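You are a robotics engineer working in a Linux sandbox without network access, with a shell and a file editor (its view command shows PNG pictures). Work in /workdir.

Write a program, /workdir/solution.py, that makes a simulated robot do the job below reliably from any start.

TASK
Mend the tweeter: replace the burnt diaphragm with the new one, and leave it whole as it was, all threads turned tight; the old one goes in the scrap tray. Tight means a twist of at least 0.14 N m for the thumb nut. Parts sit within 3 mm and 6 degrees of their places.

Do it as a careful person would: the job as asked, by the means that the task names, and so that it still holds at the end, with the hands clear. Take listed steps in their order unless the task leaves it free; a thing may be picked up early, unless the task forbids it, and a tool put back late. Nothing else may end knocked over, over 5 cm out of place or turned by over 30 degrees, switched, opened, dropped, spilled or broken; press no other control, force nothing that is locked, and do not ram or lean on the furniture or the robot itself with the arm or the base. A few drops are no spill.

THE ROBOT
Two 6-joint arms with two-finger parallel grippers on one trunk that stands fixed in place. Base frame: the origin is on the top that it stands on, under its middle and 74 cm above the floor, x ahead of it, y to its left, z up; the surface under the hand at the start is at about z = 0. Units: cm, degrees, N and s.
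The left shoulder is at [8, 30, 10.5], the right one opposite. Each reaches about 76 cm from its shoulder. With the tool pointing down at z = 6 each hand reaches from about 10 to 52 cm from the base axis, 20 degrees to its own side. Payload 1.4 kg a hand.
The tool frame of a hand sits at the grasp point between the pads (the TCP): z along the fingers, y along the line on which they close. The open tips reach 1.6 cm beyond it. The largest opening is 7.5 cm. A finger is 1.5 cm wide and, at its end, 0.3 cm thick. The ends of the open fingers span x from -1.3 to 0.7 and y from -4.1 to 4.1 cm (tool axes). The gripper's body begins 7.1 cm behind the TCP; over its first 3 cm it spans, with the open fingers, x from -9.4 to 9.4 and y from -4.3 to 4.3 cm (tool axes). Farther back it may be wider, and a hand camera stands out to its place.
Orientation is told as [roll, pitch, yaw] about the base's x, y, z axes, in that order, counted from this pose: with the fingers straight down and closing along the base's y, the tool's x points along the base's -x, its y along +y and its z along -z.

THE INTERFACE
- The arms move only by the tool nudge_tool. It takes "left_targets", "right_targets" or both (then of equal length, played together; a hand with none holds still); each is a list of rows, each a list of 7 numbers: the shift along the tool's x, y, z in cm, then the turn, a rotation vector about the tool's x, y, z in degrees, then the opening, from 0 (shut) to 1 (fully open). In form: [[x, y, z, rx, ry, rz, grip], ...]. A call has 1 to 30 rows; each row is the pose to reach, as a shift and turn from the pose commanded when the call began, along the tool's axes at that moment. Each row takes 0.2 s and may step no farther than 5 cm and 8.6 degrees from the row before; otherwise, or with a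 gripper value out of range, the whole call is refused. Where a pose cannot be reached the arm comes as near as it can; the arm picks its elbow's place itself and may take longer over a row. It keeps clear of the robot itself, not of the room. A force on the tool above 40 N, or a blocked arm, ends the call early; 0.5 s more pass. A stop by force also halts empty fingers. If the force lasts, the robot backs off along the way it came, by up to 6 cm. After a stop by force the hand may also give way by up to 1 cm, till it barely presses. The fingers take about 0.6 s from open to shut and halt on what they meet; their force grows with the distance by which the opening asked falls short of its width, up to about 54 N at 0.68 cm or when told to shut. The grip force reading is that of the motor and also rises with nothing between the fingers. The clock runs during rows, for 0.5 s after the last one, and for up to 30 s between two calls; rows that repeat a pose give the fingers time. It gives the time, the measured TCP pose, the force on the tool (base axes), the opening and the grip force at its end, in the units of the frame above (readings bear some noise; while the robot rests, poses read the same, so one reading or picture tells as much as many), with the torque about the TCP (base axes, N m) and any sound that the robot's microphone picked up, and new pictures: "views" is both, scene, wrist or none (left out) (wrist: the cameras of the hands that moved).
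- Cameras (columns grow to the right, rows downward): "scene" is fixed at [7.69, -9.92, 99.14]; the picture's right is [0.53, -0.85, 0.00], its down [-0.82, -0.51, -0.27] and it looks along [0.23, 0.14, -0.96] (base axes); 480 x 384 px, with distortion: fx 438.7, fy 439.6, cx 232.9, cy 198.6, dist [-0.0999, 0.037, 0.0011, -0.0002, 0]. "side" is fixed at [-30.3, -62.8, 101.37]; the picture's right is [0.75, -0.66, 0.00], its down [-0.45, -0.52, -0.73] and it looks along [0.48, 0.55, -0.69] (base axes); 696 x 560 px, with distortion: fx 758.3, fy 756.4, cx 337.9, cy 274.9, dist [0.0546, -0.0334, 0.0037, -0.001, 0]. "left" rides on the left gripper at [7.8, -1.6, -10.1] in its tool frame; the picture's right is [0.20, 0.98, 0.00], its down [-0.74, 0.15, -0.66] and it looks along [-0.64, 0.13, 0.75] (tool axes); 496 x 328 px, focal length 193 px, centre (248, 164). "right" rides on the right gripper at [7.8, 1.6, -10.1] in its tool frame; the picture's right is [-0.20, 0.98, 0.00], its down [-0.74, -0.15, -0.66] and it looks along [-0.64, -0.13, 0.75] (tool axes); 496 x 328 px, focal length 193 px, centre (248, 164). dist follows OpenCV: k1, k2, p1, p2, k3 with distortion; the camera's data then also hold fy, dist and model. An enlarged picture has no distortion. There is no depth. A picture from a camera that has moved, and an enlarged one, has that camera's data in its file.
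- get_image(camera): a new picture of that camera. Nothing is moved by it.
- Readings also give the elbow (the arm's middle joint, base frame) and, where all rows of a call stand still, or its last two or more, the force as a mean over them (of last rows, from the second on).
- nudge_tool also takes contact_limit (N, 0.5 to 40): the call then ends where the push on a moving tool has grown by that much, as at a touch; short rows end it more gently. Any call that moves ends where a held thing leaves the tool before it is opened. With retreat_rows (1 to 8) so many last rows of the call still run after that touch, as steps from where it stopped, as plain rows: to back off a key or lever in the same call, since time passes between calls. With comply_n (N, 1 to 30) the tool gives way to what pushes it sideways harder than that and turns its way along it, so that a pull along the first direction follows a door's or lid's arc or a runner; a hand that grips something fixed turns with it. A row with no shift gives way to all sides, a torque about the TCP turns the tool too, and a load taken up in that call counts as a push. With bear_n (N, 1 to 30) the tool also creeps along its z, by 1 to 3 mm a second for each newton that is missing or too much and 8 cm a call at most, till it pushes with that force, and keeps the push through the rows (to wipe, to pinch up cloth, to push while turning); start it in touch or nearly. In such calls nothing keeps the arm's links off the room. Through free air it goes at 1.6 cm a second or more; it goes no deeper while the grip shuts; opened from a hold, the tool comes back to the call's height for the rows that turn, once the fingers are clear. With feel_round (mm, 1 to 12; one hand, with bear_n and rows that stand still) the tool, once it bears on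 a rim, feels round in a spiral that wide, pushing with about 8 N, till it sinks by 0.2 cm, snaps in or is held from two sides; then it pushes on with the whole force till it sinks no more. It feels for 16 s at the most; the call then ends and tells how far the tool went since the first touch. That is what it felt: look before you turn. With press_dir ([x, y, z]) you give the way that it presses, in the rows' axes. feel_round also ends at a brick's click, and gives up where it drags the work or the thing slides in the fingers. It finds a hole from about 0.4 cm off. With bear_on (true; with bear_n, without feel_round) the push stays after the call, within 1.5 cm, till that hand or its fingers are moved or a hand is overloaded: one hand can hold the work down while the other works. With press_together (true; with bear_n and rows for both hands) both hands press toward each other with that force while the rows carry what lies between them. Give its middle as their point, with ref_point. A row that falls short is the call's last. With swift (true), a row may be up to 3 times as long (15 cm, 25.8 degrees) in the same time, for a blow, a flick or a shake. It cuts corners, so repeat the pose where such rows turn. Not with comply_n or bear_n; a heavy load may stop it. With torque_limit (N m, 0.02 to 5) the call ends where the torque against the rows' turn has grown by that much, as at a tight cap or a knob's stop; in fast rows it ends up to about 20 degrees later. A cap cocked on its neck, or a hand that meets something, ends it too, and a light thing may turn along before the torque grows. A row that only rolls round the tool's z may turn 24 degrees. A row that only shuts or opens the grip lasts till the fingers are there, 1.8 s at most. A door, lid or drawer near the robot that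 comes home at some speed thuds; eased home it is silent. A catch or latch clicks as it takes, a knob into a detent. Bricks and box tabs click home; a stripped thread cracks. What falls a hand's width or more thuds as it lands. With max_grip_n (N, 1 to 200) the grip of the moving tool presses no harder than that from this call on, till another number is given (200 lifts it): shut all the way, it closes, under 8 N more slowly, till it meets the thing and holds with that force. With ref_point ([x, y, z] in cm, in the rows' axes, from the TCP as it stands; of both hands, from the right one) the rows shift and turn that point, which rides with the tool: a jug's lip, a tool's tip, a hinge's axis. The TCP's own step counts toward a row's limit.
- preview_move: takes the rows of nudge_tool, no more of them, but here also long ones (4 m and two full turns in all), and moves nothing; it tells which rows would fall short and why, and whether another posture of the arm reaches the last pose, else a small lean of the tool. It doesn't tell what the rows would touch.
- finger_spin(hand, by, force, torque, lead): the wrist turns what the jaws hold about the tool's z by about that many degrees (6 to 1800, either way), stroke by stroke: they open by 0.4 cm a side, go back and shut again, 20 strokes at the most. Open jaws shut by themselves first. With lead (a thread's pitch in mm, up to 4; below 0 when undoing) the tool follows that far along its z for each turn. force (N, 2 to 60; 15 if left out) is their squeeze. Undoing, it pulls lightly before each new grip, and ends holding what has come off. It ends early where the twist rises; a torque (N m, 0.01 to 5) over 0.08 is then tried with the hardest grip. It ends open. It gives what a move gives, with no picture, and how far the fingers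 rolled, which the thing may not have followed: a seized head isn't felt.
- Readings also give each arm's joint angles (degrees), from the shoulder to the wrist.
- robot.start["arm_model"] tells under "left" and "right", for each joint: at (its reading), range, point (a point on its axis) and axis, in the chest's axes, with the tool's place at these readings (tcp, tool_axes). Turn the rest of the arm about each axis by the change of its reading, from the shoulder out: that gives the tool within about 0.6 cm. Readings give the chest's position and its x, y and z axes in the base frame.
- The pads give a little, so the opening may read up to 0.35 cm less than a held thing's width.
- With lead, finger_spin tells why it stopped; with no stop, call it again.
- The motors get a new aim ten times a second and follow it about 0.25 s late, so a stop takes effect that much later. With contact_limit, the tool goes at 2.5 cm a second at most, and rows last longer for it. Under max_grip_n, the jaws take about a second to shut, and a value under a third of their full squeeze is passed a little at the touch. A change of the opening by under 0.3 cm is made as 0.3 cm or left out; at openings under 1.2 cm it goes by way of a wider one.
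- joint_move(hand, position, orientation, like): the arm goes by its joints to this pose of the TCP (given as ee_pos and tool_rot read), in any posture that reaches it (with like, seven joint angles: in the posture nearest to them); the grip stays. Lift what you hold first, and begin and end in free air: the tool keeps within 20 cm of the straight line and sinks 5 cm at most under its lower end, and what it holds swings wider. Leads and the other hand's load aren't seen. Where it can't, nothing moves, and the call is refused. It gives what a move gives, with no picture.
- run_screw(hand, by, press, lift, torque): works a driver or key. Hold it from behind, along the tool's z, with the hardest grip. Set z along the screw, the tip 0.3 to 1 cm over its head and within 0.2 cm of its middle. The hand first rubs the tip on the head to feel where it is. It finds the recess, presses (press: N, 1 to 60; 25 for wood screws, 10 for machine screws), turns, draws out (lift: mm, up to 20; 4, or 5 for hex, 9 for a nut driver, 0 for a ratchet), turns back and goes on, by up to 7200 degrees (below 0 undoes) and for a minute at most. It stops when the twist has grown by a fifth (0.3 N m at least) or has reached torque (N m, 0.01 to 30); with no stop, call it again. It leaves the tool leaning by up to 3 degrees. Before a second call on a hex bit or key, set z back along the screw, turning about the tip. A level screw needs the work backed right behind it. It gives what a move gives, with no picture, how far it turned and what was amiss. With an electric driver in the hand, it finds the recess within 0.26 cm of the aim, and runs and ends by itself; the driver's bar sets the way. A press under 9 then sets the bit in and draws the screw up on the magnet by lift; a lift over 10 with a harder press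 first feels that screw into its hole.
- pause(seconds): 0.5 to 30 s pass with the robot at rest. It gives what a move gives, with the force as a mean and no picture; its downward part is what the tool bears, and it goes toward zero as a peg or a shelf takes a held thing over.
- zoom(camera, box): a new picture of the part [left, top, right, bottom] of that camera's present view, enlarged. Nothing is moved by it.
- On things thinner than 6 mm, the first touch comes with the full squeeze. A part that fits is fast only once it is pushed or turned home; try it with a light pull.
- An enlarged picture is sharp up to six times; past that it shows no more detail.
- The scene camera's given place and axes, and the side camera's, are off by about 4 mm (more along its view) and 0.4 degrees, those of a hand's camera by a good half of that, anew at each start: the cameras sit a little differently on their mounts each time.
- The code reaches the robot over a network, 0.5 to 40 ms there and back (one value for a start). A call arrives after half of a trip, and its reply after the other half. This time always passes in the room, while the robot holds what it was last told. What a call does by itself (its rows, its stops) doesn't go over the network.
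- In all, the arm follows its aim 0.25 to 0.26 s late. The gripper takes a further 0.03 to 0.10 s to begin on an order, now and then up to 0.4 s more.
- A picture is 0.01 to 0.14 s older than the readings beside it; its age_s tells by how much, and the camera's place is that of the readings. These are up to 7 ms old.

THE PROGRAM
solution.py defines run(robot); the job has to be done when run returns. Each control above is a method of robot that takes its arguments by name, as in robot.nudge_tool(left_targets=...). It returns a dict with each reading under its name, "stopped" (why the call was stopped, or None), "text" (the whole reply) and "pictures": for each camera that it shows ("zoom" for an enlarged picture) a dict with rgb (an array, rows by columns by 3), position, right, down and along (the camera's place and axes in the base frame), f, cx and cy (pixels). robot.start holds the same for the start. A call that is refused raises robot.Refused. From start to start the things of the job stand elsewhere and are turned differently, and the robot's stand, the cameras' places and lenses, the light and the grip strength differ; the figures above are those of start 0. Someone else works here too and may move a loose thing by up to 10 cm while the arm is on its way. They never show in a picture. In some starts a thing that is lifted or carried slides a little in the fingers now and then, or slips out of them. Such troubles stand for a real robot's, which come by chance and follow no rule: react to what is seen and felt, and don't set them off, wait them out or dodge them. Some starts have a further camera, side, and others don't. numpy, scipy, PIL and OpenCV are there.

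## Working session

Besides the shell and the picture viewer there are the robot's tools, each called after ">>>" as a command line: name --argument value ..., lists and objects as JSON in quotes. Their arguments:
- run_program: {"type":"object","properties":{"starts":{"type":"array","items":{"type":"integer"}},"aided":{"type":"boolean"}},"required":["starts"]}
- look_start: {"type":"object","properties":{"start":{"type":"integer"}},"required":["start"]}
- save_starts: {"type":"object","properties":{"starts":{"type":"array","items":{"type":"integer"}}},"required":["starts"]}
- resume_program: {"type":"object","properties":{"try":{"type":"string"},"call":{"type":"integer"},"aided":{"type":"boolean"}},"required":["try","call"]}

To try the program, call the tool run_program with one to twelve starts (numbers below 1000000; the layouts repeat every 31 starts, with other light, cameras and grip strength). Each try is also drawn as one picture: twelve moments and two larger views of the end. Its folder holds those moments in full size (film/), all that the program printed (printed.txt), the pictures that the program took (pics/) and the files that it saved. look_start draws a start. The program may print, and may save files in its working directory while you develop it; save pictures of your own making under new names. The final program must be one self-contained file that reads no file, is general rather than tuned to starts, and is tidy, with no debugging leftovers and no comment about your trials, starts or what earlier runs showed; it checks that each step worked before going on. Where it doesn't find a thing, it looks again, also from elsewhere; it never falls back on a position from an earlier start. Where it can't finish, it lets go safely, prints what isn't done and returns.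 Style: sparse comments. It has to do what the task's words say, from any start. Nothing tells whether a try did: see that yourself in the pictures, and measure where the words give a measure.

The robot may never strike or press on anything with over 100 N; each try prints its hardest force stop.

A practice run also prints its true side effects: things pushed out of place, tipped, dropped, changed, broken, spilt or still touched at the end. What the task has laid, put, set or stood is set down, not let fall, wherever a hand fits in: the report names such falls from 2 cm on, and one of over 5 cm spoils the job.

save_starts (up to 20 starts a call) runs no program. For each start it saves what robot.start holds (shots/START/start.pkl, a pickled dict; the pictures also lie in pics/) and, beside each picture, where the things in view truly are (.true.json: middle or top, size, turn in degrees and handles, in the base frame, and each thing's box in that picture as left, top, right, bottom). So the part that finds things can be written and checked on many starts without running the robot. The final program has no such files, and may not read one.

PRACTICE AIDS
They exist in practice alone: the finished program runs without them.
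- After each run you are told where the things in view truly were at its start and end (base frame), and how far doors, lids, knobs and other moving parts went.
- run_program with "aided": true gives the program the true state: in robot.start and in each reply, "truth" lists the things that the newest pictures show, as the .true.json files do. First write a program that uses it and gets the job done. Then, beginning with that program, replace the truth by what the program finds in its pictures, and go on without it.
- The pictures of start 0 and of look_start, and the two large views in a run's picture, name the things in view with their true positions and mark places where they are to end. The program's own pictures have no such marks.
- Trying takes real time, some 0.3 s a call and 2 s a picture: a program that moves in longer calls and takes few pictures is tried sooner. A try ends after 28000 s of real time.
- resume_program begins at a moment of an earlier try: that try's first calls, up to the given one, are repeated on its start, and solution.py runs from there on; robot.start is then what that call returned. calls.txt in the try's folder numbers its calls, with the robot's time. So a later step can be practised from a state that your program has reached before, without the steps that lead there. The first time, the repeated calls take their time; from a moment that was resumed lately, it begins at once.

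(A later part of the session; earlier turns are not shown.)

```bash
cd /workdir && grep -v '#DEV$' src/g_hands.py
```

```text
# ---------------------------------------------------------------- handling

ROLLS = np.arange(-90, 91, 7.5)
STANDOFF = 4.5


class Hands(Eyes):
    """Taking parts up, carrying them and setting them down."""

    def merits(self, arm, part, T, yaws, lean=None):
        """How well the hand is placed at each yaw on the part standing at T."""
        lowest, fingers = apply(T, part.points)[:, 2].min(), hand_points(part.spread)
        room = self.room(part.spread, skip=part, level=lowest + 0.25 if toppled(T) else T[2, 3] + part.tips - 0.05)
        loose = part.held is None
        rise = part.depth + 1 if T[2, 3] > PLATE_Z - 1 else 2.5
        favourite = (0, 60, -60)[part.misses % 3]
        middle, others = apply(T, part.pivot), self.bulky(part)
        span = np.linspace([0, -part.spread / 2, TIP], [0, part.spread / 2, TIP], 12)
        merits = np.full(len(yaws), -np.inf)
        for k, yaw in enumerate(yaws):
            G = part.grasp(T, yaw, lean)
            if loose and (0.15 < abs(G[:3, 1] @ T[:3, 2]) < 0.98 or apply(G, fingers)[:, 2].min() < lowest + 0.05
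                          or distance(apply(G, span), others) < -0.1):
                continue
            slack = arm.slack(G)
            slack = min(slack, arm.slack(raised(G, rise)) + 1) if slack > 2.5 else slack
            clear = min(room(raised(G, h)) for h in (0, 1.5, 3)) if slack > 2.5 else 0
            if clear > 0.25 and (G[2, 0] < 0 or distance(arm.wrist(G), others) > 4):
                roll = wrap(yaw - arm.bearing(G[:3, 3]))
                merits[k] = 4 * np.sqrt(min(clear, 2.0)) + 0.15 * min(slack, 8) - abs(roll - favourite) / 60
                merits[k] -= tilt_of(righted(inv(G) @ T)) / 6 if loose and toppled(T) else 0
                for height in (0, STANDOFF) if T is part.pose and not part.mounted else ():
                    merits[k] -= 2 * np.clip(0.6 - in_sight(raised(G, height) @ arm.mount, middle, others), 0, 1)
        return merits

    def plan(self, part, goal=None):
        """Arm, lean and yaw with which the part is best taken up and brought to the goal; None if with none."""
        plans = []
        for arm in self.arms:
            yaws = arm.bearing(part.pose[:3, 3]) + ROLLS
            for lean in part.leans():
                merits = self.merits(arm, part, part.pose, yaws, lean)
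                if goal is not None and merits.max() > -np.inf:
                    if part is self.cover:
                        merits += self.merits(arm, part, goal, yaws + heading_of(goal) - heading_of(part.pose), lean)
                    else:
                        ahead = arm.bearing(goal[:3, 3])
                        beyond = moved(goal, turn([0, 0, ahead]) @ [1.2 * (part is self.old), 0, 0])
                        merits += self.merits(arm, part, goal, ahead + ROLLS, lean).max()
                        merits -= 3 * (arm.slack(part.grasp(beyond, ahead, lean)) < 2.5)
                merit = merits.max() - ((lean / 40) ** 2 if toppled(part.pose) else (lean / 18) ** 2 + 6 * (lean < 10))
                if upturned(part.pose):
                    merit += 20 * (part is self.new and arm is self.main) - (part is self.cover) * lean / 4
                plans.append((merit + (arm is self.main) + (arm is self.active) / 2, arm, lean, yaws[merits.argmax()]))
        best = max(plans, key=lambda plan: plan[0])
        return best[1:] if best[0] > -np.inf else None

    def poise(self, arm, T):
        """T, turned as it suits the hand that holds the part, and the merit of that."""
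        yaws = arm.bearing(T[:3, 3]) + ROLLS
        merits = self.merits(arm, arm.load, T, yaws)
        return arm.load.poised(T, yaws[merits.argmax()]), merits.max()

    def hover(self, arm, G, height=STANDOFF):
        above = within_reach(arm, raised(G, height))
        if above is None:
            raise Trouble('the hand cannot reach there')
        self.travel(arm, above)

    def confirm(self, arm, part, reach=1.0, strict=True):
        """Measure the part's place again, or the hand's where something hides the part; how far off it was."""
        if part.mounted:
            self.register(arm)
            return 0.0
        before, seen = part.pose, self.examine(arm, part, part.pose, reach)
        if seen is not None:
            part.pose = seen
        elif in_sight(arm.eye, apply(before, part.pivot), self.bulky(part)) < 0.3:
            self.sight(arm)
        elif strict:
            part.misses += 1
            part.lose(before)
            raise Trouble(f'the {part.name} is not where it was')
        return max(length(between(before, part.pose)[:2]), 2 * length(before[:3, 2] - part.pose[:3, 2]))

    def pushes(self, part):
        """Arm, first pose and way of each push of the shut fingers that frees the part, the best first."""
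        middle, lowest = apply(part.pose, part.pivot), apply(part.pose, part.points)[:, 2].min()
        drums, room = self.obstacles(part), self.room(0, skip=part, level=0)
        ways = {heading: turn([0, 0, heading]) @ [1, 0, 0] for heading in range(0, 360, 15)}
        headings = sorted(ways, key=lambda heading: -distance((middle + 4 * ways[heading])[None], drums))
        holds = [*product((10, 0, -5, 25, -15), (90, -90)), *product((33, 20), (0, 30, -30))]
        for bank, heading in product((0, 15, -15, 30, -30), headings):
            way = ways[heading] * (part.radius + 4)
            for arm, (lean, side), aside in product(self.nearest(middle), holds, (0, 0.5, -0.5)):
                R = downward(heading + side, lean) @ turn([bank, 0, 0])
                tip = np.r_[middle[:2], lowest + 0.6] + turn([0, 0, heading]) @ [-part.radius - 1, aside, 0]
                G = pose(tip - TIP * R[:, 2], R)
                poses = [moved(G, way * share) for share in np.linspace(0, 1, 6)]
                if (all(room(T) > 0.15 for T in [*poses, raised(G, 3)])
                        and all(arm.slack(T) > 3 and distance(arm.wrist(T), drums) > 4 for T in poses)):
                    yield arm, G, way

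    def dislodge(self, part):
        """Push a part on the board that is too cramped to be taken."""
        arm, G, way = next(self.pushes(part), [None] * 3)
        if arm is None or self.on_tweeter(part):
            return
        self.wake(arm)
        arm.fingers(0, max_grip_n=10)
        self.hover(arm, G)
        self.sight(arm)
        arm.settle(G, 0.15, 1.0, pace=1)
        arm.shift(way, 0.5, contact_limit=10)
        arm.shift(-way / length(way) / 2)
        part.lose(moved(part.pose, way * 0.7))

    def draw_in(self, part):
        """Drag a part from the tray's wall to its middle, with the shut fingers on top of it."""
        top = np.r_[apply(part.pose, part.pivot)[:2], apply(part.pose, part.points)[:, 2].max()]
        arm, way = self.nearest(top)[0], (self.tray[:3, 3] - top) * [1, 1, 0]
        G = pose(top, downward(arm.bearing(top), 20)) @ pose((0, 0, -TIP))
        part.misses += 1
        self.wake(arm)
        arm.fingers(0, max_grip_n=10)
        self.hover(arm, G)
        arm.settle(raised(G, 0.4), 0.2, 1.5)
        arm.press(2, 8)
        arm.shift(way, 0.5, contact_limit=10)
        arm.rise(2.5, 1.3)
        arm.fingers(part.spread)
        part.lose(moved(part.pose, way))

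    def descend(self, arm, G):
        """Down to the grasp G, or to a little above it where a fingertip lands on something low."""
        try:
            arm.settle(G, 0.1, 0.7, pace=1)
        except Trouble:
            if not 0 < arm.pose[2, 3] - G[2, 3] < 0.55:
                raise
            arm.shift([0, 0, 0.4])
            arm.settle(raised(G, 0.45), 0.1, 0.7, pace=1)

    def approach(self, part, goal):
        """Bring a hand's open fingers round the part; that hand's arm."""
        for _ in range(3):
            plan = self.plan(part, goal) or self.plan(part)
            if plan is None:
                self.dislodge(part)
                raise Trouble(f'no hand could take the {part.name} where it lay')
            arm, lean, yaw = plan
            self.wake(arm)
            arm.fingers(part.spread)
            self.hover(arm, part.grasp(part.pose, yaw, lean))
            if self.confirm(arm, part, 2.2) < 0.7:
                break
        arm.settle(raised(part.grasp(part.pose, yaw, lean), 1.5), 0.25, 0.8, pace=1.5)
        self.confirm(arm, part)
        for _ in range(2):
            self.descend(arm, part.grasp(part.pose, yaw, lean))
            if self.confirm(arm, part, strict=False) < 0.2:
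                break
        return arm

    def take(self, part, goal=None):
        """Close a hand on the part and lift it; that hand's arm. After a failure the part is looked for anew."""
        try:
            arm = self.approach(part, goal)
        except Trouble:
            if part.pose is not None:
                part.misses += 1
                if not part.mounted:
                    part.lose(part.pose)
            raise
        arm.fingers(0, max_grip_n=part.force)
        self.expect_grip(arm, part)
        rise = part.depth + 1 if self.on_tweeter(part) else 1.5
        self.lift(arm, part, inv(arm.pose) @ part.pose, rise)
        return arm

    def expect_grip(self, arm, part):
        if abs(arm.gap - part.width) > (part.width / 2 if toppled(part.pose) else 0.45):
            part.misses += 1
            part.lose(part.pose)
            arm.fingers(max(part.spread, arm.gap + 0.5))
            raise Trouble(f'the fingers missed the {part.name}')

    def lift(self, arm, part, held, rise):
        arm.load, part.held, part.pose = part, held, None
        part.mounted, part.tightened = False, 0
        arm.grip = arm.gap
        arm.rise(rise, 0.6)
        self.in_hand(arm)

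    def let_go(self, arm, T):
        part, arm.load = arm.load, None
        part.pose, part.held = T, None
        arm.fingers(part.spread)
        arm.rise(2.5, 1.3)

    def set_down(self, arm, T):
        part = arm.load
        self.in_hand(arm)
        arm.settle(raised(T @ inv(part.held), 0.9), 0.2, 1.0)
        for force in (3, 4, 5):
            before = arm.pose[2, 3]
            arm.press(force, 8)
            if force > 3 and before - arm.pose[2, 3] < 0.15:
                break
        above = (arm.pose @ part.held)[2, 3] - T[2, 3]
        if above > 0.75:
            self.rule_out(T[:3, 3], part.radius)
            raise Trouble(f'something lies under the {part.name}')
        self.let_go(arm, raised(T, above))
        if tilt_of(T) > 5 or (part.misses and part in self.nuts):
            part.lose(T)
        else:
            self.confirm(arm, part)

    def spots(self, arm, part, drums, near):
        """Places on the bare board for the part: first those with room to spare, nearest first."""
        clear = cv2.distanceTransform(np.uint8(self.bare), cv2.DIST_L2, 5)[::5, ::5] * CELL
        wanted = max(part.radius + 0.5, 3)
        places, cramped = GRID[::5, ::5][clear > 0.72 * wanted], clear[clear > 0.72 * wanted] < wanted
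        for k in np.argsort(np.linalg.norm(places - near[:2], axis=1) + 15 * cramped):
            place = np.r_[places[k], 0]
            if (distance(place[None], drums) > part.radius + (1 if part is self.cover else 2.5)
                    and length(places[k] - arm.chain.foot) < 55):
                yield place

    def cover_spot(self, near):
        """An obstacle that keeps room on the board for the cover."""
        arm, cover = self.main, self.cover
        for place in self.spots(arm, cover, self.obstacles(), near):
            T = cover.standing(pose(place), BOARD_Z)
            if self.merits(arm, cover, T, arm.bearing(place) + ROLLS[::3], 10).max() > 5:
                return [[*place[:2], cover.radius + 0.5, 0, LOOSE_Z]]
        return []

    def spot(self, arm):
        """Where the held part is best put aside."""
        part, drums, middle = arm.load, self.obstacles(), self.tweeter[:3, 3]
        inward = turn([0, 0, arm.bearing(middle)]) @ [-1, 0, 0]
        if self.cover.mounted and not self.new.mounted:
            drums = np.vstack([drums, *self.cover_spot(middle + 8 * inward)])
        attitude = part.standing(righted(part.held), BOARD_Z)
        best = None, -np.inf
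        for k, place in enumerate(self.spots(arm, part, drums, (arm.pose @ part.held)[:3, 3] + 2 * inward)):
            best = max(best, self.poise(arm, moved(attitude, place)), key=lambda option: option[1])
            if best[1] > 6 - k / 20:
                break
        if best[0] is None:
            raise Trouble(f'there is no room to put the {part.name} down')
        return best[0]

    def park(self, arm):
        """Put the held part down on the board."""
        for _ in range(5):
            T = self.spot(arm)
            self.hover(arm, T @ inv(arm.load.held))
            if self.is_bare(arm, T[:3, 3], max(arm.load.radius, 2.2)):
                return self.set_down(arm, T)
        raise Trouble(f'no bare place is seen for the {arm.load.name}')

    def rolls(self, arm):
        """Each place at which the held part can be rolled over, with the hand's poses for it."""
        part = arm.load
        empty, laden = self.room(arm.gap), self.room(arm.gap, part)
        tracks = [part.rolling(lean) for lean in (60, 50, 40)]
        handy = np.r_[arm.chain.foot, 0] + turn([0, 0, arm.bearing(arm.pose[:3, 3])]) @ [32, 0, 0]
        for place in self.spots(arm, part, self.obstacles(), handy):
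            for track, roll in product(tracks, (0, 30, -30, 60, -60, 90, -90)):
                path = [upright(place, arm.bearing(place) + roll) @ G for G in track]
                if laden(path[0], 0) > 0.5 and all(empty(G) > 1.2 and arm.slack(G) > 3 for G in path[::-4]):
                    yield place, path

    def overturn(self, arm):
        """Stand the held part on its edge and roll it over between the fingers."""
        part = arm.load
        place, path = next(self.rolls(arm), [None] * 2)
        if path is None:
            raise Trouble(f'there is no room to turn the {part.name} over')
        self.hover(arm, path[0], 2.5)
        arm.settle(raised(path[0], 0.7), 0.2, 1.0)
        arm.press(4, 10)
        arm.fingers(0, max_grip_n=6)
        arm.follow([raised(path[0], 0.3), *path], contact_limit=15)
        self.let_go(arm, None)
        part.lose(upright(place, heading_of(self.tweeter)))

    def tippings(self, arm, middle):
        """Each lean and way of the hand that take the held diaphragm's middle round the tweeter's edge."""
        empty, laden = self.room(arm.gap), self.room(arm.gap, arm.load)
        arc = [[5.6, 0, PLATE_Z] + turn([0, angle, 0]) @ [2.35, 0, 0.45] for angle in range(0, 73, 8)]
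        for lean, heading, side in product((20, 15), (60, 45, 75, 30, 90), (1, -1)):
            frame = self.tweeter @ upright([0, 0, 0], side * heading)
            path = [frame @ pose(point, downward(0, lean)) @ pose(-middle) for point in [arc[0] + [0, 0, 1.5], *arc]]
            if laden(path[0]) > 0.3 and all(empty(G) > 0.3 and arm.slack(G) > 3 for G in path[::-1]):
                yield lean, path

    def tip_over(self, arm):
        """Turn the held diaphragm between the fingers by resting its rim on the tweeter's edge."""
        part = arm.load
        middle = apply(part.held, [0, 0, 0.45])
        lean, path = next(self.tippings(arm, middle), [None] * 2)
        part.misses += 1
        if path is None:
            raise Trouble(f'there is no room to turn the {part.name} over')
        self.hover(arm, path[0], 2)
        self.register(arm)
        arm.settle(path[0], 0.1, 1.0)
        arm.fingers(0, max_grip_n=8)
        arm.follow([*path, path[-1]], contact_limit=15)
        arm.fingers(0, max_grip_n=part.force)
        arm.rise(5, 1.0)
        for angle in (60, 30, 0, -30, -60, 60):
            part.held = pose(middle, turn([0, lean + angle, 0])) @ pose((0, 0, -0.45))
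            if self.in_hand(arm):
                break

    def height(self, arm, T):
        """How far the held part is above T, by fresh pictures."""
        self.sight(arm)
        self.in_hand(arm)
        return (arm.pose @ arm.load.held)[2, 3] - T[2, 3]

    def enter(self, arm, T):
        """Slide the held part straight down into its seat T."""
        part = arm.load
        for attempt in range(4):
            for within in (0.2, 0.06):
                arm.settle(raised(T @ inv(part.held), part.depth + 0.25 + 2 * within), within, 6 * within)
                self.height(arm, T)
            arm.settle(raised(T @ inv(part.held), part.depth + 0.25), 0.05, 0.4, 6)
            arm.shift([0, 0, -0.8], pace=0.2)
            sunk = part.depth - self.height(arm, T)
            if sunk < 0.3 and attempt:
                arm.press(6, 3, feel_round=3)
                sunk = part.depth - self.height(arm, T)
            if sunk > 0.3:
                break
            arm.shift([0, 0, 1.0])
        else:
            part.misses += 1
            raise Trouble(f'the {part.name} does not enter its seat')
        for height in np.arange(part.depth - 1.3, 0.2, -0.85):
            arm.settle(raised(T @ inv(part.held), height), 0.3, 2, tries=1, pace=0.5)
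        for force in (4, 8):
            arm.press(force, 6)
            height = self.height(arm, T)
            if height < 0.2:
                return
        raise Trouble(f'the {part.name} does not go home')

    def sits(self, arm, part, play=0.0):
        """Look whether the part is in its seat, or at most this much above it."""
        T = part.pose
        self.register(arm)
        seen = self.examine(arm, part, T)
        if seen is None:
            return False
        off = inv(self.home(part)) @ seen
        return length(off[:2, 3]) < 0.25 and off[2, 3] < 0.22 + play and tilt_of(off) < 4 + 12 * play
```

```bash
cd /workdir && grep -v '#DEV$' src/h_job.py
```

```text
# ---------------------------------------------------------------- the job

SNUG, TIGHT = 0.15, 0.25  # N m
LIGHT_GRIP, HARD_GRIP = 22, 45


class Job(Hands):
    """The steps of the repair, each chosen by the state of the bench."""

    def sweep(self, arm, nut):
        """Lean, least yaw and greatest yaw of the longest strokes on this nut."""
        top = raised(self.home(nut), 1.7)
        ahead, best = arm.bearing(top[:3, 3]), None
        for lean in (10, 7, 13, 4, 16, 20, 24):
            ends = []
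            for sign in (-1, 1):
                rolls = sign * np.arange(0, 113, 7)
                reached = np.cumprod([arm.slack(nut.grasp(top, ahead + roll, lean)) > 3.5 for roll in rolls]).sum()
                ends.append(ahead + sign * 7 * (reached - 1))
            if ends[1] - ends[0] > (best[2] - best[1] + 15 if best else 50):
                best = lean, *ends
            if best and best[2] - best[1] > 200:
                break
        if best is None:
            raise Trouble(f'the hand cannot turn the {nut.name}')
        return best

    def arc(self, nut, lean, start, end, above=0.0, rise=0.0, step=20):
        shares = np.linspace(0, 1, int(abs(end - start) / step) + 2)
        return [nut.grasp(raised(nut.pose, above + rise * u), start + (end - start) * u, lean) for u in shares]

    def straddle(self, arm, nut, lean, yaws):
        """Bring the open fingers over the nut, with a look at each of these yaws."""
        self.wake(arm)
        arm.fingers(nut.spread)
        self.hover(arm, nut.grasp(nut.pose, yaws[0], lean), 2.5)
        self.register(arm)
        arm.settle(nut.grasp(raised(nut.pose, 1.2), yaws[0], lean), 0.2, 1.5, 2)
        for start, end in zip(yaws, yaws[1:]):
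            arm.follow(self.arc(nut, lean, start, end, 1.2), swift=True)
            self.register(arm)

    def swing_back(self, arm, nut, lean, yaw):
        """Open the fingers and roll them round the nut to this yaw."""
        ahead = arm.bearing(nut.pose[:3, 3])
        path = self.arc(nut, lean, ahead + wrap(yaw_of(arm.pose) - ahead), yaw)
        above = raised(path[0], arm.pose[2, 3] - path[0][2, 3])
        arm.follow([above, above, *path], [nut.spread], swift=True)

    def unscrew(self, nut):
        arm = self.main
        lean, low, high = self.sweep(arm, nut)
        self.straddle(arm, nut, lean, (high, (low + high) / 2, low))
        rise = PITCH * (high - low) / 360
        for stroke in range(int(3600 / (high - low))):
            arm.settle(nut.grasp(nut.pose, low, lean), 0.17, 1.5, pace=1)
            path = self.arc(nut, lean, low, high, rise=rise)
            squeeze = nut.force if stroke else HARD_GRIP
            arm.follow([path[0], *path, raised(path[-1], 0.5)], [0], swift=True, max_grip_n=squeeze)
            self.expect_grip(arm, nut)
            nut.pose = raised(nut.pose, min(rise, self.home(nut)[2, 3] + THREAD - nut.pose[2, 3]))
            pulled = 0.5
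            if arm.pose[2, 3] - path[-1][2, 3] > 0.27:
                arm.shift([0, 0, 0.6])
                self.expect_grip(arm, nut)
                pulled += 0.6
                if arm.pose[2, 3] - path[-1][2, 3] > 0.75:
                    return self.lift(arm, nut, inv(path[-1]) @ nut.pose, 0.3)
            path = self.arc(nut, lean, high, low)
            arm.follow([raised(path[0], pulled), path[0], *path], [0, nut.spread], swift=True)
        raise Trouble(f'the {nut.name} does not come off')

    def screw_down(self, nut, running):
        """Quick strokes while the nut runs, then a slow one to the full twist."""
        arm = self.main
        lean, low, high = self.sweep(arm, nut)
        self.straddle(arm, nut, lean, ((low + high) / 2, high))
        for _ in range(int(3600 / (high - low)) + 4):
            arm.settle(nut.grasp(nut.pose, high, lean), 0.17, 1.5, pace=1)
            if running:
                drop = min(PITCH * (high - low) / 360, nut.pose[2, 3] - self.home(nut)[2, 3])
                path = self.arc(nut, lean, high, low, -0.1, -drop)
                path[:1] = [raised(path[0], 0.1)] * 2
                stopped = arm.follow(path, [0], swift=True, torque_limit=SNUG, max_grip_n=LIGHT_GRIP)
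                nut.pose = raised(nut.pose, -drop)
            else:
                arm.fingers(0, max_grip_n=HARD_GRIP)
                stopped = arm.follow(self.arc(nut, lean, high, max(low, high - 75), step=3), torque_limit=TIGHT)
            self.expect_grip(arm, nut)
            self.swing_back(arm, nut, lean, high)
            resisted = 'torque' in (stopped or '')
            if resisted and not running:
                arm.rise(1.5, 1.5)
                return True
            running = not resisted
        arm.rise(1.5, 1.5)
        return False

    def tighten(self, nut):
        firm = self.screw_down(nut, running=not nut.tightened)
        nut.pose = self.home(nut)
        if not (firm and self.sits(self.main, nut)):
            self.unscrew(nut)
            raise Trouble(f'the {nut.name} did not run down true')
        nut.tightened += 1

    def put_aside(self, part):
        if part in self.nuts and part.mounted:
            self.unscrew(part)
        elif part is self.cover and upturned(part.pose):
            return self.overturn(self.take(part))
        elif part is self.new and upturned(part.pose):
            self.tip_over(self.take(part))
        else:
            self.take(part)
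        self.park(self.active)

    def scrap(self):
        old = self.old
        rest = old.standing(pose(), TRAY_FLOOR)
        if self.in_tray(old) and old.misses > 3:
            self.scrapped = True
            return
        if self.in_tray(old) and not (self.in_tray(old, 4) and self.plan(old)):
            return self.draw_in(old)
        arm = self.take(old, self.tray @ rest)
        for _ in range(4):
            before = self.tray
            T, merit = self.poise(arm, self.tray @ rest)
            if merit == -np.inf:
                raise Trouble('the hand cannot reach into the scrap tray')
            self.hover(arm, T @ inv(old.held), 6)
            if not self.see_tray(arm, [self.tray]):
                raise Trouble('the scrap tray is not where it was')
            if length(between(before, self.tray)[:2]) < 1.2:
                self.set_down(arm, self.poise(arm, self.tray @ rest)[0])
                self.scrapped = self.in_tray(old)
                return
        raise Trouble('the scrap tray is not seen clearly')

    def inspect(self):
        """Look whether the tray still stands where the burnt diaphragm was put into it."""
        before = self.tray
        self.find_tray()
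        if length(between(before, self.tray)[:2]) > 2:
            self.old.lose(self.tray @ inv(before) @ self.old.pose)
            self.find(self.old)
            self.scrapped = self.in_tray(self.old)
        self.inspected = self.scrapped

    def fit(self, part):
        play = THREAD if part in self.nuts else 0.0
        T = raised(self.home(part), play)
        arm = self.take(part, T)
        if part is self.cover:
            merit = self.merits(arm, part, T, [yaw_of(T @ inv(part.held))])[0]
        else:
            T, merit = self.poise(arm, T)
        if merit == -np.inf:
            raise Trouble(f'the hand cannot bring the {part.name} to its seat')
        self.hover(arm, T @ inv(part.held))
        self.register(arm)
        self.in_hand(arm)
        self.enter(arm, T)
        self.let_go(arm, T)
        part.mounted = True
        if not self.sits(arm, part, play):
            part.lose(T)
            raise Trouble(f'the {part.name} is not in its seat')

    def advance(self):
        """Make sure of where things are, then take the next step."""
        missing = [part for part in self.parts if part.pose is None]
        blind = [arm for arm in self.arms if not arm.sightings]
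        if not self.located:
            self.find_tweeter()
        elif self.tray is None and not blind:
            self.find_tray()
        elif self.active.load:
            self.park(self.active)
        elif blind:
            self.calibrate(min(blind, key=lambda arm: arm is self.main))
        elif missing:
            self.find(missing[0])
        else:
            self.repair()

    def repair(self):
        strays = [part for part in (self.cover, self.new, *self.nuts)
                  if not part.mounted and (self.on_tweeter(part) or toppled(part.pose))]
        free = next((part for part in strays if self.plan(part)), None)
        nuts = sorted(self.nuts, key=lambda nut: length(self.home(nut)[:2, 3] - self.main.chain.foot))
        outermost = next((part for part in (*nuts, self.cover) if part.mounted), None)
        nut = min(self.nuts, key=lambda nut: (nut.tightened, not nut.mounted))
        if free:
            self.put_aside(free)
        elif outermost and (not self.new.mounted or any(map(self.on_tweeter, strays))):
            self.put_aside(outermost)
        elif not self.scrapped:
            self.scrap()
        elif not self.new.mounted:
            self.fit(self.new)
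        elif not self.cover.mounted:
            self.fit(self.cover)
        elif not nut.mounted:
            self.fit(nut)
        elif nut.tightened < 2:
            self.tighten(nut)
        else:
            self.inspect()

    def back_off(self):
        arm = self.active
        if arm.load is None and arm.opening == 0:
            arm.fingers(min(OPEN, arm.gap + 1.4))
        if arm.pose[2, 3] < 14:
            arm.rise(arm.load.depth + 1 if arm.load else 2.5, 0.8)

    def release(self):
        """Put down what is still held: on a bare place, or else on what is below it."""
        arm = self.active
        if arm.load and not attempt(self.park, arm) and arm.load:
            for _ in range(2):
                arm.press(3, 30)
            self.let_go(arm, arm.pose @ arm.load.held)

    def left_undone(self):
        checks = [('the burnt diaphragm is not in the scrap tray', self.scrapped)]
        checks += [(f'the {part.name} is not in place', part.mounted) for part in (self.new, self.cover)]
        checks += [(f'the {nut.name} is not tight', nut.tightened) for nut in self.nuts]
        return [text for text, holds in checks if not holds]


def attempt(step, *args):
    try:
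        step(*args)
    except Trouble as trouble:
        print(trouble)
        return False
    return True


def run(robot):
    job = Job(robot)
    for arm in job.arms:
        attempt(arm.find_fingertips)
    troubles = 0
    for _ in range(130):
        if not attempt(job.advance):
            troubles += 1
            attempt(job.back_off)
        if job.inspected or troubles > 20:
            break
    attempt(job.release)
    for arm in job.arms:
        attempt(job.retire, arm)
    undone = job.left_undone()
    print('Not done: ' + '; '.join(undone) if undone else 'The tweeter is mended.')
```

```bash
cd /workdir && python3 - <<'E'
exec(open('ed.py').read())
sub('f_bench','''        seen, share = likeliest(view.match(part.shape, guesses, part.material, far, [0.5, 0.5, 0.5, 4, 4, 5], part.pivot)
                                for far in (reach, 0))
''','''        spread = [0.5, 0.5, 0.5, 4, 4, 5]
        seen, share = likeliest(view.match(part.shape, guesses, part.material, far, spread, part.pivot)
                                for far in (reach, 0))
''')
E
./final.sh && cp solution.py sol_057.py && rm -rf src_v8 && cp -r src src_v8 && grep -n -E "log\(|snap\(|DEV|truth|open\(" solution.py
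```

```text
1905 lines
unused top []
unused methods []
unused attrs set()
descend unused {None} undefined set()
take unused {None} undefined set()
330:        ratio = np.log((a + 20) / (b + 20))
426:        bright = np.log(sample(self.image, uv[None])[0].sum(1) + 30)
745:            bright = np.log(view.image.max(2) + 10)
```

>>> run_program --starts '[500,503,506,509,512,515,518,521,524,527,529,532]'

```text
start 500: the program ran to its end; ended at 1021 s after 648 calls; force stops 0; side effects: none; picture: runs/057_start500/film.png
truly, at the start (base frame, cm): new diaphragm middle [34.2, 13.9, 2.1], turned -29.0 degrees; back cover middle [37.0, -7.5, 8.5], turned -90.0 degrees; thumb nut middle [33.9, -11.5, 9.6], turned -90.0 degrees; thumb nut middle [40.8, -7.5, 9.6], turned -90.0 degrees; thumb nut middle [33.9, -3.5, 9.6], turned -90.0 degrees; scrap tray top [40.2, -29.0, 1.5], turned -93.0 degrees; scrap tray middle [40.2, -29.0, 2.4], turned -93.0 degrees; tweeter magnet middle [36.2, -7.5, 5.6], turned -90.0 degrees; brown job board middle [35.7, -7.5, 1.0], turned -90.0 degrees; tweeter leaflet middle [62.1, -6.6, 13.3], turned -88.0 degrees
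truly, at the end (base frame, cm): back cover middle [37.0, -7.5, 8.5], turned -90.0 degrees; thumb nut middle [33.9, -11.5, 9.6], turned -147.0 degrees; thumb nut middle [40.8, -7.5, 9.6], turned -167.0 degrees; thumb nut middle [33.9, -3.5, 9.6], turned -118.0 degrees; burnt diaphragm middle [40.5, -29.2, 2.5], turned -88.0 degrees; scrap tray top [40.2, -29.0, 1.5], turned -93.0 degrees; scrap tray middle [40.2, -29.0, 2.4], turned -93.0 degrees
The tweeter is mended.

start 503: the program ran to its end; ended at 992 s after 594 calls; force stops 0; side effects: none; picture: runs/057_start503/film.png
truly, at the start (base frame, cm): new diaphragm middle [38.8, 14.9, 2.1], turned 95.0 degrees; back cover middle [32.0, 2.5, 8.5], turned -90.0 degrees; thumb nut middle [28.9, -1.5, 9.6], turned -90.0 degrees; thumb nut middle [35.8, 2.5, 9.6], turned -90.0 degrees; thumb nut middle [28.9, 6.5, 9.6], turned -90.0 degrees; scrap tray top [35.2, -19.0, 1.5], turned -93.0 degrees; scrap tray middle [35.2, -19.0, 2.4], turned -93.0 degrees; tweeter leaflet middle [56.7, 5.7, 13.3], turned -90.0 degrees; tweeter magnet middle [31.2, 2.5, 5.6], turned -90.0 degrees; brown job board middle [30.7, 2.5, 1.0], turned -90.0 degrees
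truly, at the end (base frame, cm): new diaphragm middle [31.1, 2.6, 7.1], turned 118.0 degrees; back cover middle [32.0, 2.5, 8.5], turned -90.0 degrees; thumb nut middle [28.9, -1.5, 9.6], turned 133.0 degrees; thumb nut middle [35.8, 2.5, 9.6], turned -111.0 degrees; thumb nut middle [28.9, 6.5, 9.6], turned 141.0 degrees; burnt diaphragm middle [35.7, -19.1, 2.5], turned -93.0 degrees; scrap tray top [35.2, -19.0, 1.5], turned -93.0 degrees; valve carton middle [16.2, -90.8, 1.2], turned -10.0 degrees; scrap tray middle [35.2, -19.0, 2.4], turned -93.0 degrees
The tweeter is mended.

start 506: the program ran to its end; ended at 1005 s after 615 calls; force stops 0; side effects: none; picture: runs/057_start506/film.png
truly, at the start (base frame, cm): new diaphragm middle [33.4, 5.6, 2.1], turned -32.0 degrees; back cover middle [37.0, -7.5, 8.5], turned -90.0 degrees; thumb nut middle [33.9, -11.5, 9.6], turned -90.0 degrees; thumb nut middle [40.8, -7.5, 9.6], turned -90.0 degrees; thumb nut middle [33.9, -3.5, 9.6], turned -90.0 degrees; scrap tray top [37.1, -20.9, 1.5], turned 4.0 degrees; scrap tray middle [37.1, -20.9, 2.4], turned 4.0 degrees; tweeter magnet middle [36.2, -7.5, 5.6], turned -90.0 degrees; brown job board middle [35.7, -7.5, 1.0], turned -90.0 degrees; tweeter leaflet middle [61.4, -6.8, 13.3], turned -90.0 degrees
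truly, at the end (base frame, cm): back cover middle [37.0, -7.6, 8.5], turned -90.0 degrees; thumb nut middle [33.9, -11.5, 9.6], turned -172.0 degrees; thumb nut middle [40.8, -7.5, 9.6], turned -130.0 degrees; thumb nut middle [33.9, -3.5, 9.6], turned -36.0 degrees; burnt diaphragm middle [37.2, -20.7, 2.5], turned -22.0 degrees; scrap tray top [37.1, -20.9, 1.5], turned 4.0 degrees; scrap tray middle [37.1, -20.9, 2.4], turned 4.0 degrees
The tweeter is mended.

start 509: the program ran to its end; ended at 932 s after 586 calls; force stops 0; side effects: none; picture: runs/057_start509/film.png
truly, at the start (base frame, cm): new diaphragm middle [40.1, 39.7, 2.1], turned 12.0 degrees; back cover middle [32.0, 12.5, 8.5], turned -90.0 degrees; thumb nut middle [28.9, 8.5, 9.6], turned -90.0 degrees; thumb nut middle [35.8, 12.5, 9.6], turned -90.0 degrees; thumb nut middle [28.9, 16.5, 9.6], turned -90.0 degrees; scrap tray top [35.2, -9.0, 1.5], turned -93.0 degrees; tweeter magnet middle [31.2, 12.5, 5.6], turned -90.0 degrees; brown job board middle [30.7, 12.5, 1.0], turned -90.0 degrees; tweeter leaflet middle [57.9, 13.1, 13.3], turned -90.0 degrees; scrap tray middle [35.2, -9.0, 2.4], turned -93.0 degrees
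truly, at the end (base frame, cm): back cover middle [32.1, 12.5, 8.5], turned -90.0 degrees; thumb nut middle [28.9, 8.5, 9.6], turned -156.0 degrees; thumb nut middle [35.8, 12.5, 9.6], turned -144.0 degrees; thumb nut middle [28.9, 16.5, 9.6], turned -147.0 degrees; burnt diaphragm middle [35.6, -9.2, 2.5], turned -96.0 degrees; scrap tray top [35.2, -9.0, 1.5], turned -93.0 degrees; valve carton middle [16.2, -80.8, 1.2], turned -10.0 degrees; brown mailer left inner wall middle [4.7, -90.7, 0.2], turned to -0.0 degrees (shut 90.0, open 0.0); brown mailer left wall top middle [4.7, -93.8, 0.2], turned to -0.0 degrees (shut 90.0, open 0.0); brown mailer left back ear middle [12.6, -98.1, 0.2], turned to 0.0 degrees (shut 90.0, open 0.0)
truly, parts that move: brown mailer left inner wall turns from 90 (shut) to 0 (open) degrees: -0 at the start, -0 to -0 on the way, -0 at the end; brown mailer left lid wing turns from 90 (shut) to 0 (open) degrees: 0 at the start, 0 to 0 on the way, 0 at the end; brown mailer left back ear turns from 90 (shut) to 0 (open) degrees: 0 at the start, 0 to 0 on the way, 0 at the end; brown mailer left wall top turns from 90 (shut) to 0 (open) degrees: -0 at the start, -0 to -0 on the way, -0 at the end
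The tweeter is mended.

start 512: the program ran to its end; ended at 977 s after 578 calls; force stops 0; side effects: none; picture: runs/057_start512/film.png
truly, at the start (base frame, cm): new diaphragm middle [39.8, 14.2, 2.2], turned 14.0 degrees; back cover middle [32.0, -7.5, 8.5], turned -90.0 degrees; thumb nut middle [28.9, -11.5, 9.6], turned -90.0 degrees; thumb nut middle [35.8, -7.5, 9.6], turned -90.0 degrees; thumb nut middle [28.9, -3.5, 9.6], turned -90.0 degrees; scrap tray top [35.2, -29.0, 1.5], turned -93.0 degrees; scrap tray middle [35.2, -29.0, 2.4], turned -93.0 degrees; tweeter magnet middle [31.2, -7.5, 5.6], turned -90.0 degrees; tweeter leaflet middle [56.5, -9.0, 13.3], turned -90.0 degrees; brown job board middle [30.7, -7.5, 1.0], turned -90.0 degrees
truly, at the end (base frame, cm): new diaphragm middle [31.2, -7.4, 7.1], turned 17.0 degrees; back cover middle [32.0, -7.5, 8.5], turned -90.0 degrees; thumb nut middle [28.9, -11.5, 9.6], turned -146.0 degrees; thumb nut middle [35.8, -7.5, 9.6], turned -140.0 degrees; thumb nut middle [28.9, -3.5, 9.6], turned -134.0 degrees; burnt diaphragm middle [35.8, -29.1, 2.5], turned -87.0 degrees; scrap tray top [35.2, -29.0, 1.5], turned -93.0 degrees; scrap tray middle [35.2, -29.0, 2.4], turned -93.0 degrees
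the thumb nut 3 is not where it was
The tweeter is mended.

start 515: the program ran to its end; ended at 910 s after 545 calls; force stops 0; side effects: none; picture: runs/057_start515/film.png
truly, at the start (base frame, cm): new diaphragm middle [43.0, 38.2, 2.1], turned 134.0 degrees; back cover middle [37.0, 12.5, 8.5], turned -90.0 degrees; thumb nut middle [33.9, 8.5, 9.6], turned -90.0 degrees; thumb nut middle [40.8, 12.5, 9.6], turned -90.0 degrees; thumb nut middle [33.9, 16.5, 9.6], turned -90.0 degrees; scrap tray top [40.2, -9.0, 1.5], turned -93.0 degrees; tweeter magnet middle [36.2, 12.5, 5.6], turned -90.0 degrees; brown job board middle [35.7, 12.5, 1.0], turned -90.0 degrees; scrap tray middle [40.2, -9.0, 2.4], turned -93.0 degrees; tweeter leaflet middle [61.4, 13.0, 13.3], turned -89.0 degrees
truly, at the end (base frame, cm): back cover middle [37.0, 12.4, 8.5], turned -90.0 degrees; thumb nut middle [33.9, 8.5, 9.6], turned -153.0 degrees; thumb nut middle [40.8, 12.5, 9.6], turned -144.0 degrees; thumb nut middle [33.9, 16.5, 9.6], turned -149.0 degrees; burnt diaphragm middle [41.3, -9.4, 2.5], turned -123.0 degrees; scrap tray top [40.2, -9.0, 1.5], turned -93.0 degrees; valve carton middle [21.2, -80.8, 1.2], turned -10.0 degrees; brown mailer left inner wall middle [9.7, -90.7, 0.2], turned to -0.0 degrees (shut 90.0, open 0.0); brown mailer left wall top middle [9.7, -93.8, 0.2], turned to -0.0 degrees (shut 90.0, open 0.0)
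truly, parts that move: brown mailer left inner wall turns from 90 (shut) to 0 (open) degrees: -0 at the start, -0 to -0 on the way, -0 at the end; brown mailer left wall top turns from 90 (shut) to 0 (open) degrees: -0 at the start, -0 to -0 on the way, -0 at the end
The tweeter is mended.

start 518: the program ran to its end; ended at 1049 s after 666 calls; force stops 0; side effects: none; picture: runs/057_start518/film.png
truly, at the start (base frame, cm): new diaphragm middle [19.5, 0.7, 2.1], turned -88.0 degrees; back cover middle [32.0, 7.5, 8.5], turned -90.0 degrees; thumb nut middle [28.9, 3.5, 9.6], turned -90.0 degrees; thumb nut middle [35.8, 7.5, 9.6], turned -90.0 degrees; thumb nut middle [28.9, 11.5, 9.6], turned -90.0 degrees; scrap tray top [35.2, -14.0, 1.5], turned -93.0 degrees; scrap tray middle [35.2, -14.0, 2.4], turned -93.0 degrees; tweeter magnet middle [31.2, 7.5, 5.6], turned -90.0 degrees; brown job board middle [30.7, 7.5, 1.0], turned -90.0 degrees; tweeter leaflet middle [56.0, 7.5, 13.3], turned -90.0 degrees
truly, at the end (base frame, cm): back cover middle [32.1, 7.5, 8.5], turned -90.0 degrees; thumb nut middle [28.9, 3.5, 9.6], turned 107.0 degrees; thumb nut middle [35.8, 7.5, 9.6], turned 134.0 degrees; thumb nut middle [28.9, 11.5, 9.6], turned -158.0 degrees; burnt diaphragm middle [36.1, -14.3, 2.5], turned -66.0 degrees; scrap tray top [35.2, -14.0, 1.5], turned -93.0 degrees; valve carton middle [16.2, -85.8, 1.2], turned -10.0 degrees; brown mailer left inner wall middle [4.7, -95.7, 0.2], turned to -0.0 degrees (shut 90.0, open 0.0)
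truly, parts that move: brown mailer left inner wall turns from 90 (shut) to 0 (open) degrees: -0 at the start, -0 to -0 on the way, -0 at the end
the thumb nut 2 slipped out of the fingers
the thumb nut 2 slipped out of the fingers
The tweeter is mended.

start 521: the program ran to its end; ended at 916 s after 564 calls; force stops 0; side effects: none; picture: runs/057_start521/film.png
truly, at the start (base frame, cm): new diaphragm middle [37.6, 20.9, 2.1], turned -74.0 degrees; back cover middle [37.0, 7.5, 8.5], turned -90.0 degrees; thumb nut middle [33.9, 3.5, 9.6], turned -90.0 degrees; thumb nut middle [40.8, 7.5, 9.6], turned -90.0 degrees; thumb nut middle [33.9, 11.5, 9.6], turned -90.0 degrees; scrap tray top [40.2, -14.0, 1.5], turned -93.0 degrees; scrap tray middle [40.2, -14.0, 2.4], turned -93.0 degrees; tweeter magnet middle [36.2, 7.5, 5.6], turned -90.0 degrees; brown job board middle [35.7, 7.5, 1.0], turned -90.0 degrees; tweeter leaflet middle [62.0, 6.3, 13.3], turned -93.0 degrees
truly, at the end (base frame, cm): back cover middle [37.1, 7.5, 8.5], turned -90.0 degrees; thumb nut middle [33.9, 3.5, 9.6], turned 164.0 degrees; thumb nut middle [40.8, 7.5, 9.6], turned 165.0 degrees; thumb nut middle [33.9, 11.5, 9.6], turned -155.0 degrees; burnt diaphragm middle [41.4, -14.5, 2.5], turned -68.0 degrees; scrap tray top [40.2, -14.0, 1.5], turned -93.0 degrees; valve carton middle [21.2, -85.8, 1.2], turned -10.0 degrees; brown mailer left inner wall middle [9.7, -95.7, 0.2], turned to -0.0 degrees (shut 90.0, open 0.0)
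truly, parts that move: brown mailer left inner wall turns from 90 (shut) to 0 (open) degrees: -0 at the start, -0 to -0 on the way, -0 at the end
The tweeter is mended.

start 524: the program ran to its end; ended at 925 s after 565 calls; force stops 0; side effects: none; picture: runs/057_start524/film.png
truly, at the start (base frame, cm): new diaphragm middle [32.3, 11.1, 2.1], turned 95.0 degrees; back cover middle [32.0, -2.5, 8.5], turned -90.0 degrees; thumb nut middle [28.9, -6.5, 9.6], turned -90.0 degrees; thumb nut middle [35.8, -2.5, 9.6], turned -90.0 degrees; thumb nut middle [28.9, 1.5, 9.6], turned -90.0 degrees; scrap tray top [35.2, -24.0, 1.5], turned -93.0 degrees; scrap tray middle [35.2, -24.0, 2.4], turned -93.0 degrees; tweeter magnet middle [31.2, -2.5, 5.6], turned -90.0 degrees; brown job board middle [30.7, -2.5, 1.0], turned -90.0 degrees; tweeter leaflet middle [56.7, -2.6, 13.3], turned -92.0 degrees
truly, at the end (base frame, cm): new diaphragm middle [31.3, -2.5, 7.1], turned 62.0 degrees; back cover middle [32.0, -2.5, 8.5], turned -91.0 degrees; thumb nut middle [28.9, -6.5, 9.6], turned -163.0 degrees; thumb nut middle [35.8, -2.5, 9.6], turned 149.0 degrees; thumb nut middle [28.9, 1.5, 9.6], turned -69.0 degrees; burnt diaphragm middle [35.7, -24.1, 2.5], turned -81.0 degrees; scrap tray top [35.2, -24.0, 1.5], turned -93.0 degrees; scrap tray middle [35.2, -24.0, 2.4], turned -93.0 degrees; valve carton middle [16.2, -95.8, 1.2], turned -10.0 degrees
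The tweeter is mended.

start 527: the program ran to its end; ended at 966 s after 591 calls; force stops 0; side effects: none; picture: runs/057_start527/film.png
truly, at the start (base frame, cm): new diaphragm middle [25.0, 18.8, 2.1], turned -33.0 degrees; back cover middle [32.0, 2.5, 8.5], turned -90.0 degrees; thumb nut middle [28.9, -1.5, 9.6], turned -90.0 degrees; thumb nut middle [35.8, 2.5, 9.6], turned -90.0 degrees; thumb nut middle [28.9, 6.5, 9.6], turned -90.0 degrees; scrap tray top [35.2, -19.0, 1.5], turned -93.0 degrees; scrap tray middle [35.2, -19.0, 2.4], turned -93.0 degrees; tweeter magnet middle [31.2, 2.5, 5.6], turned -90.0 degrees; tweeter leaflet middle [57.8, 5.0, 13.3], turned -90.0 degrees; brown job board middle [30.7, 2.5, 1.0], turned -90.0 degrees
truly, at the end (base frame, cm): back cover middle [32.0, 2.5, 8.5], turned -90.0 degrees; thumb nut middle [28.9, -1.5, 9.6], turned 114.0 degrees; thumb nut middle [35.8, 2.5, 9.6], turned 177.0 degrees; thumb nut middle [28.9, 6.5, 9.6], turned 109.0 degrees; burnt diaphragm middle [35.6, -19.0, 2.5], turned -86.0 degrees; scrap tray top [35.2, -19.0, 1.5], turned -93.0 degrees; valve carton middle [16.2, -90.8, 1.2], turned -10.0 degrees; scrap tray middle [35.2, -19.0, 2.4], turned -93.0 degrees
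The tweeter is mended.

start 529: the program ran to its end; ended at 995 s after 626 calls; force stops 0; side effects: none; picture: runs/057_start529/film.png
truly, at the start (base frame, cm): new diaphragm middle [27.7, 14.0, 2.1], turned 91.0 degrees; back cover middle [32.0, -2.5, 8.5], turned -90.0 degrees; thumb nut middle [28.9, -6.5, 9.6], turned -90.0 degrees; thumb nut middle [35.8, -2.5, 9.6], turned -90.0 degrees; thumb nut middle [28.9, 1.5, 9.6], turned -90.0 degrees; scrap tray top [35.2, -24.0, 1.5], turned -93.0 degrees; scrap tray middle [35.2, -24.0, 2.4], turned -93.0 degrees; tweeter magnet middle [31.2, -2.5, 5.6], turned -90.0 degrees; tweeter leaflet middle [56.9, -4.2, 13.3], turned -90.0 degrees; brown job board middle [30.7, -2.5, 1.0], turned -90.0 degrees
truly, at the end (base frame, cm): back cover middle [32.0, -2.5, 8.5], turned -91.0 degrees; thumb nut middle [28.9, -6.5, 9.6], turned 61.0 degrees; thumb nut middle [35.8, -2.5, 9.6], turned -55.0 degrees; thumb nut middle [28.9, 1.5, 9.6], turned -106.0 degrees; burnt diaphragm middle [35.7, -24.0, 2.5], turned -82.0 degrees; scrap tray top [35.2, -24.0, 1.5], turned -93.0 degrees; scrap tray middle [35.2, -24.0, 2.4], turned -93.0 degrees; valve carton middle [16.2, -95.8, 1.2], turned -10.0 degrees
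The tweeter is mended.

start 532: the program ran to its end; ended at 985 s after 603 calls; force stops 0; side effects: none; picture: runs/057_start532/film.png
truly, at the start (base frame, cm): new diaphragm middle [25.9, 20.0, 2.1], turned -116.0 degrees; back cover middle [32.0, 2.5, 8.5], turned -90.0 degrees; thumb nut middle [28.9, -1.5, 9.6], turned -90.0 degrees; thumb nut middle [35.8, 2.5, 9.6], turned -90.0 degrees; thumb nut middle [28.9, 6.5, 9.6], turned -90.0 degrees; scrap tray top [35.2, -19.0, 1.5], turned -93.0 degrees; scrap tray middle [35.2, -19.0, 2.4], turned -93.0 degrees; tweeter magnet middle [31.2, 2.5, 5.6], turned -90.0 degrees; brown job board middle [30.7, 2.5, 1.0], turned -90.0 degrees; tweeter leaflet middle [56.0, 2.5, 13.3], turned -90.0 degrees
truly, at the end (base frame, cm): back cover middle [32.0, 2.5, 8.5], turned -90.0 degrees; thumb nut middle [28.9, -1.5, 9.6], turned -164.0 degrees; thumb nut middle [35.8, 2.5, 9.6], turned -140.0 degrees; thumb nut middle [28.9, 6.5, 9.6], turned -2.0 degrees; burnt diaphragm middle [35.6, -19.1, 2.5], turned -77.0 degrees; scrap tray top [35.2, -19.0, 1.5], turned -93.0 degrees; valve carton middle [16.2, -90.8, 1.2], turned -10.0 degrees; scrap tray middle [35.2, -19.0, 2.4], turned -93.0 degrees
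The tweeter is mended.
```

View /workdir/runs/057_start518/film.png

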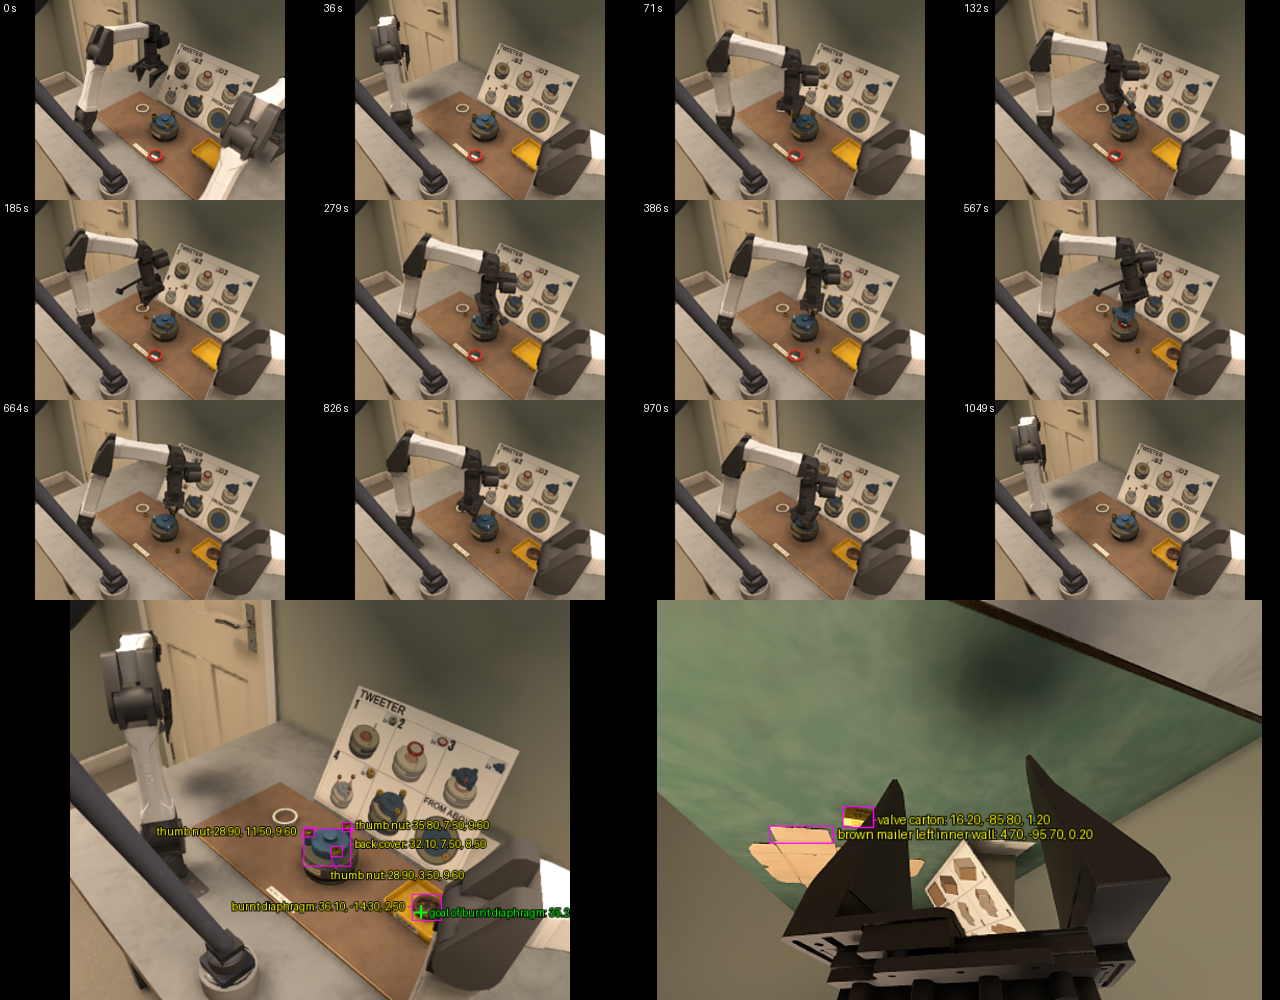

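```bash
cd /workdir; ls runs/057_start518 runs/057_start518/film; ls runs/057_start518/pics | tail -5; grep -c . runs/057_start518/calls.txt; tail -30 runs/057_start518/calls.txt | cut -c1-220
```

```text
runs/057_start518:
calls.txt
film
film.png
pics
printed.txt
solution.py

runs/057_start518/film:
00_0s.png
01_36s.png
02_71s.png
03_132s.png
04_185s.png
05_279s.png
06_386s.png
07_567s.png
08_664s.png
09_826s.png
10_970s.png
11_1049s.png
718_side.png
719_scene.json
719_scene.png
720_side.json
720_side.png
666
637 1017.9 s zoom
638 1019.2 s nudge_tool
639 1020.9 s nudge_tool
640 1020.9 s zoom
641 1022.1 s nudge_tool
642 1023.6 s nudge_tool
643 1024.9 s nudge_tool
644 1026.4 s nudge_tool
645 1027.3 s nudge_tool
646 1027.3 s zoom
647 1027.5 s zoom
648 1028.5 s nudge_tool
649 1033.1 s nudge_tool
650 1033.2 s zoom
651 1034.3 s nudge_tool
652 1036.1 s nudge_tool
653 1036.1 s zoom
654 1037.2 s nudge_tool
655 1037.9 s nudge_tool
656 1039.3 s nudge_tool
657 1040.5 s nudge_tool
658 1041.9 s nudge_tool
659 1042.8 s nudge_tool
660 1042.8 s zoom
661 1043.0 s zoom
662 1048.7 s nudge_tool
663 1048.7 s get_image
664 1048.8 s get_image
665 1048.9 s get_image
666 1049.1 s get_image
```

```bash
cd /workdir && python3 - <<'E'
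import glob,cv2,numpy as np,json,os
ims=[];ends=[]
for d in sorted(glob.glob('runs/057_start*')):
    z=sorted(glob.glob(d+'/pics/*zoom*.png'),key=lambda f:int(os.path.basename(f).split('_')[0]))
    a=cv2.resize(cv2.imread(z[-2]),(320,212)); cv2.putText(a,d[-3:],(4,18),0,.6,(0,255,255),2); ims.append(a)
    f=sorted(glob.glob(d+'/film/*'))[-1]; b=cv2.imread(f); b=cv2.resize(b,(320,256)); cv2.putText(b,d[-3:],(4,18),0,.6,(0,255,255),2); ends.append(b)
g=lambda L:np.vstack([np.hstack(L[i:i+4]) for i in range(0,12,4)])
cv2.imwrite('v/a.jpg',np.vstack([g(ims),g(ends)]))
E
```

```text
(no output)
```

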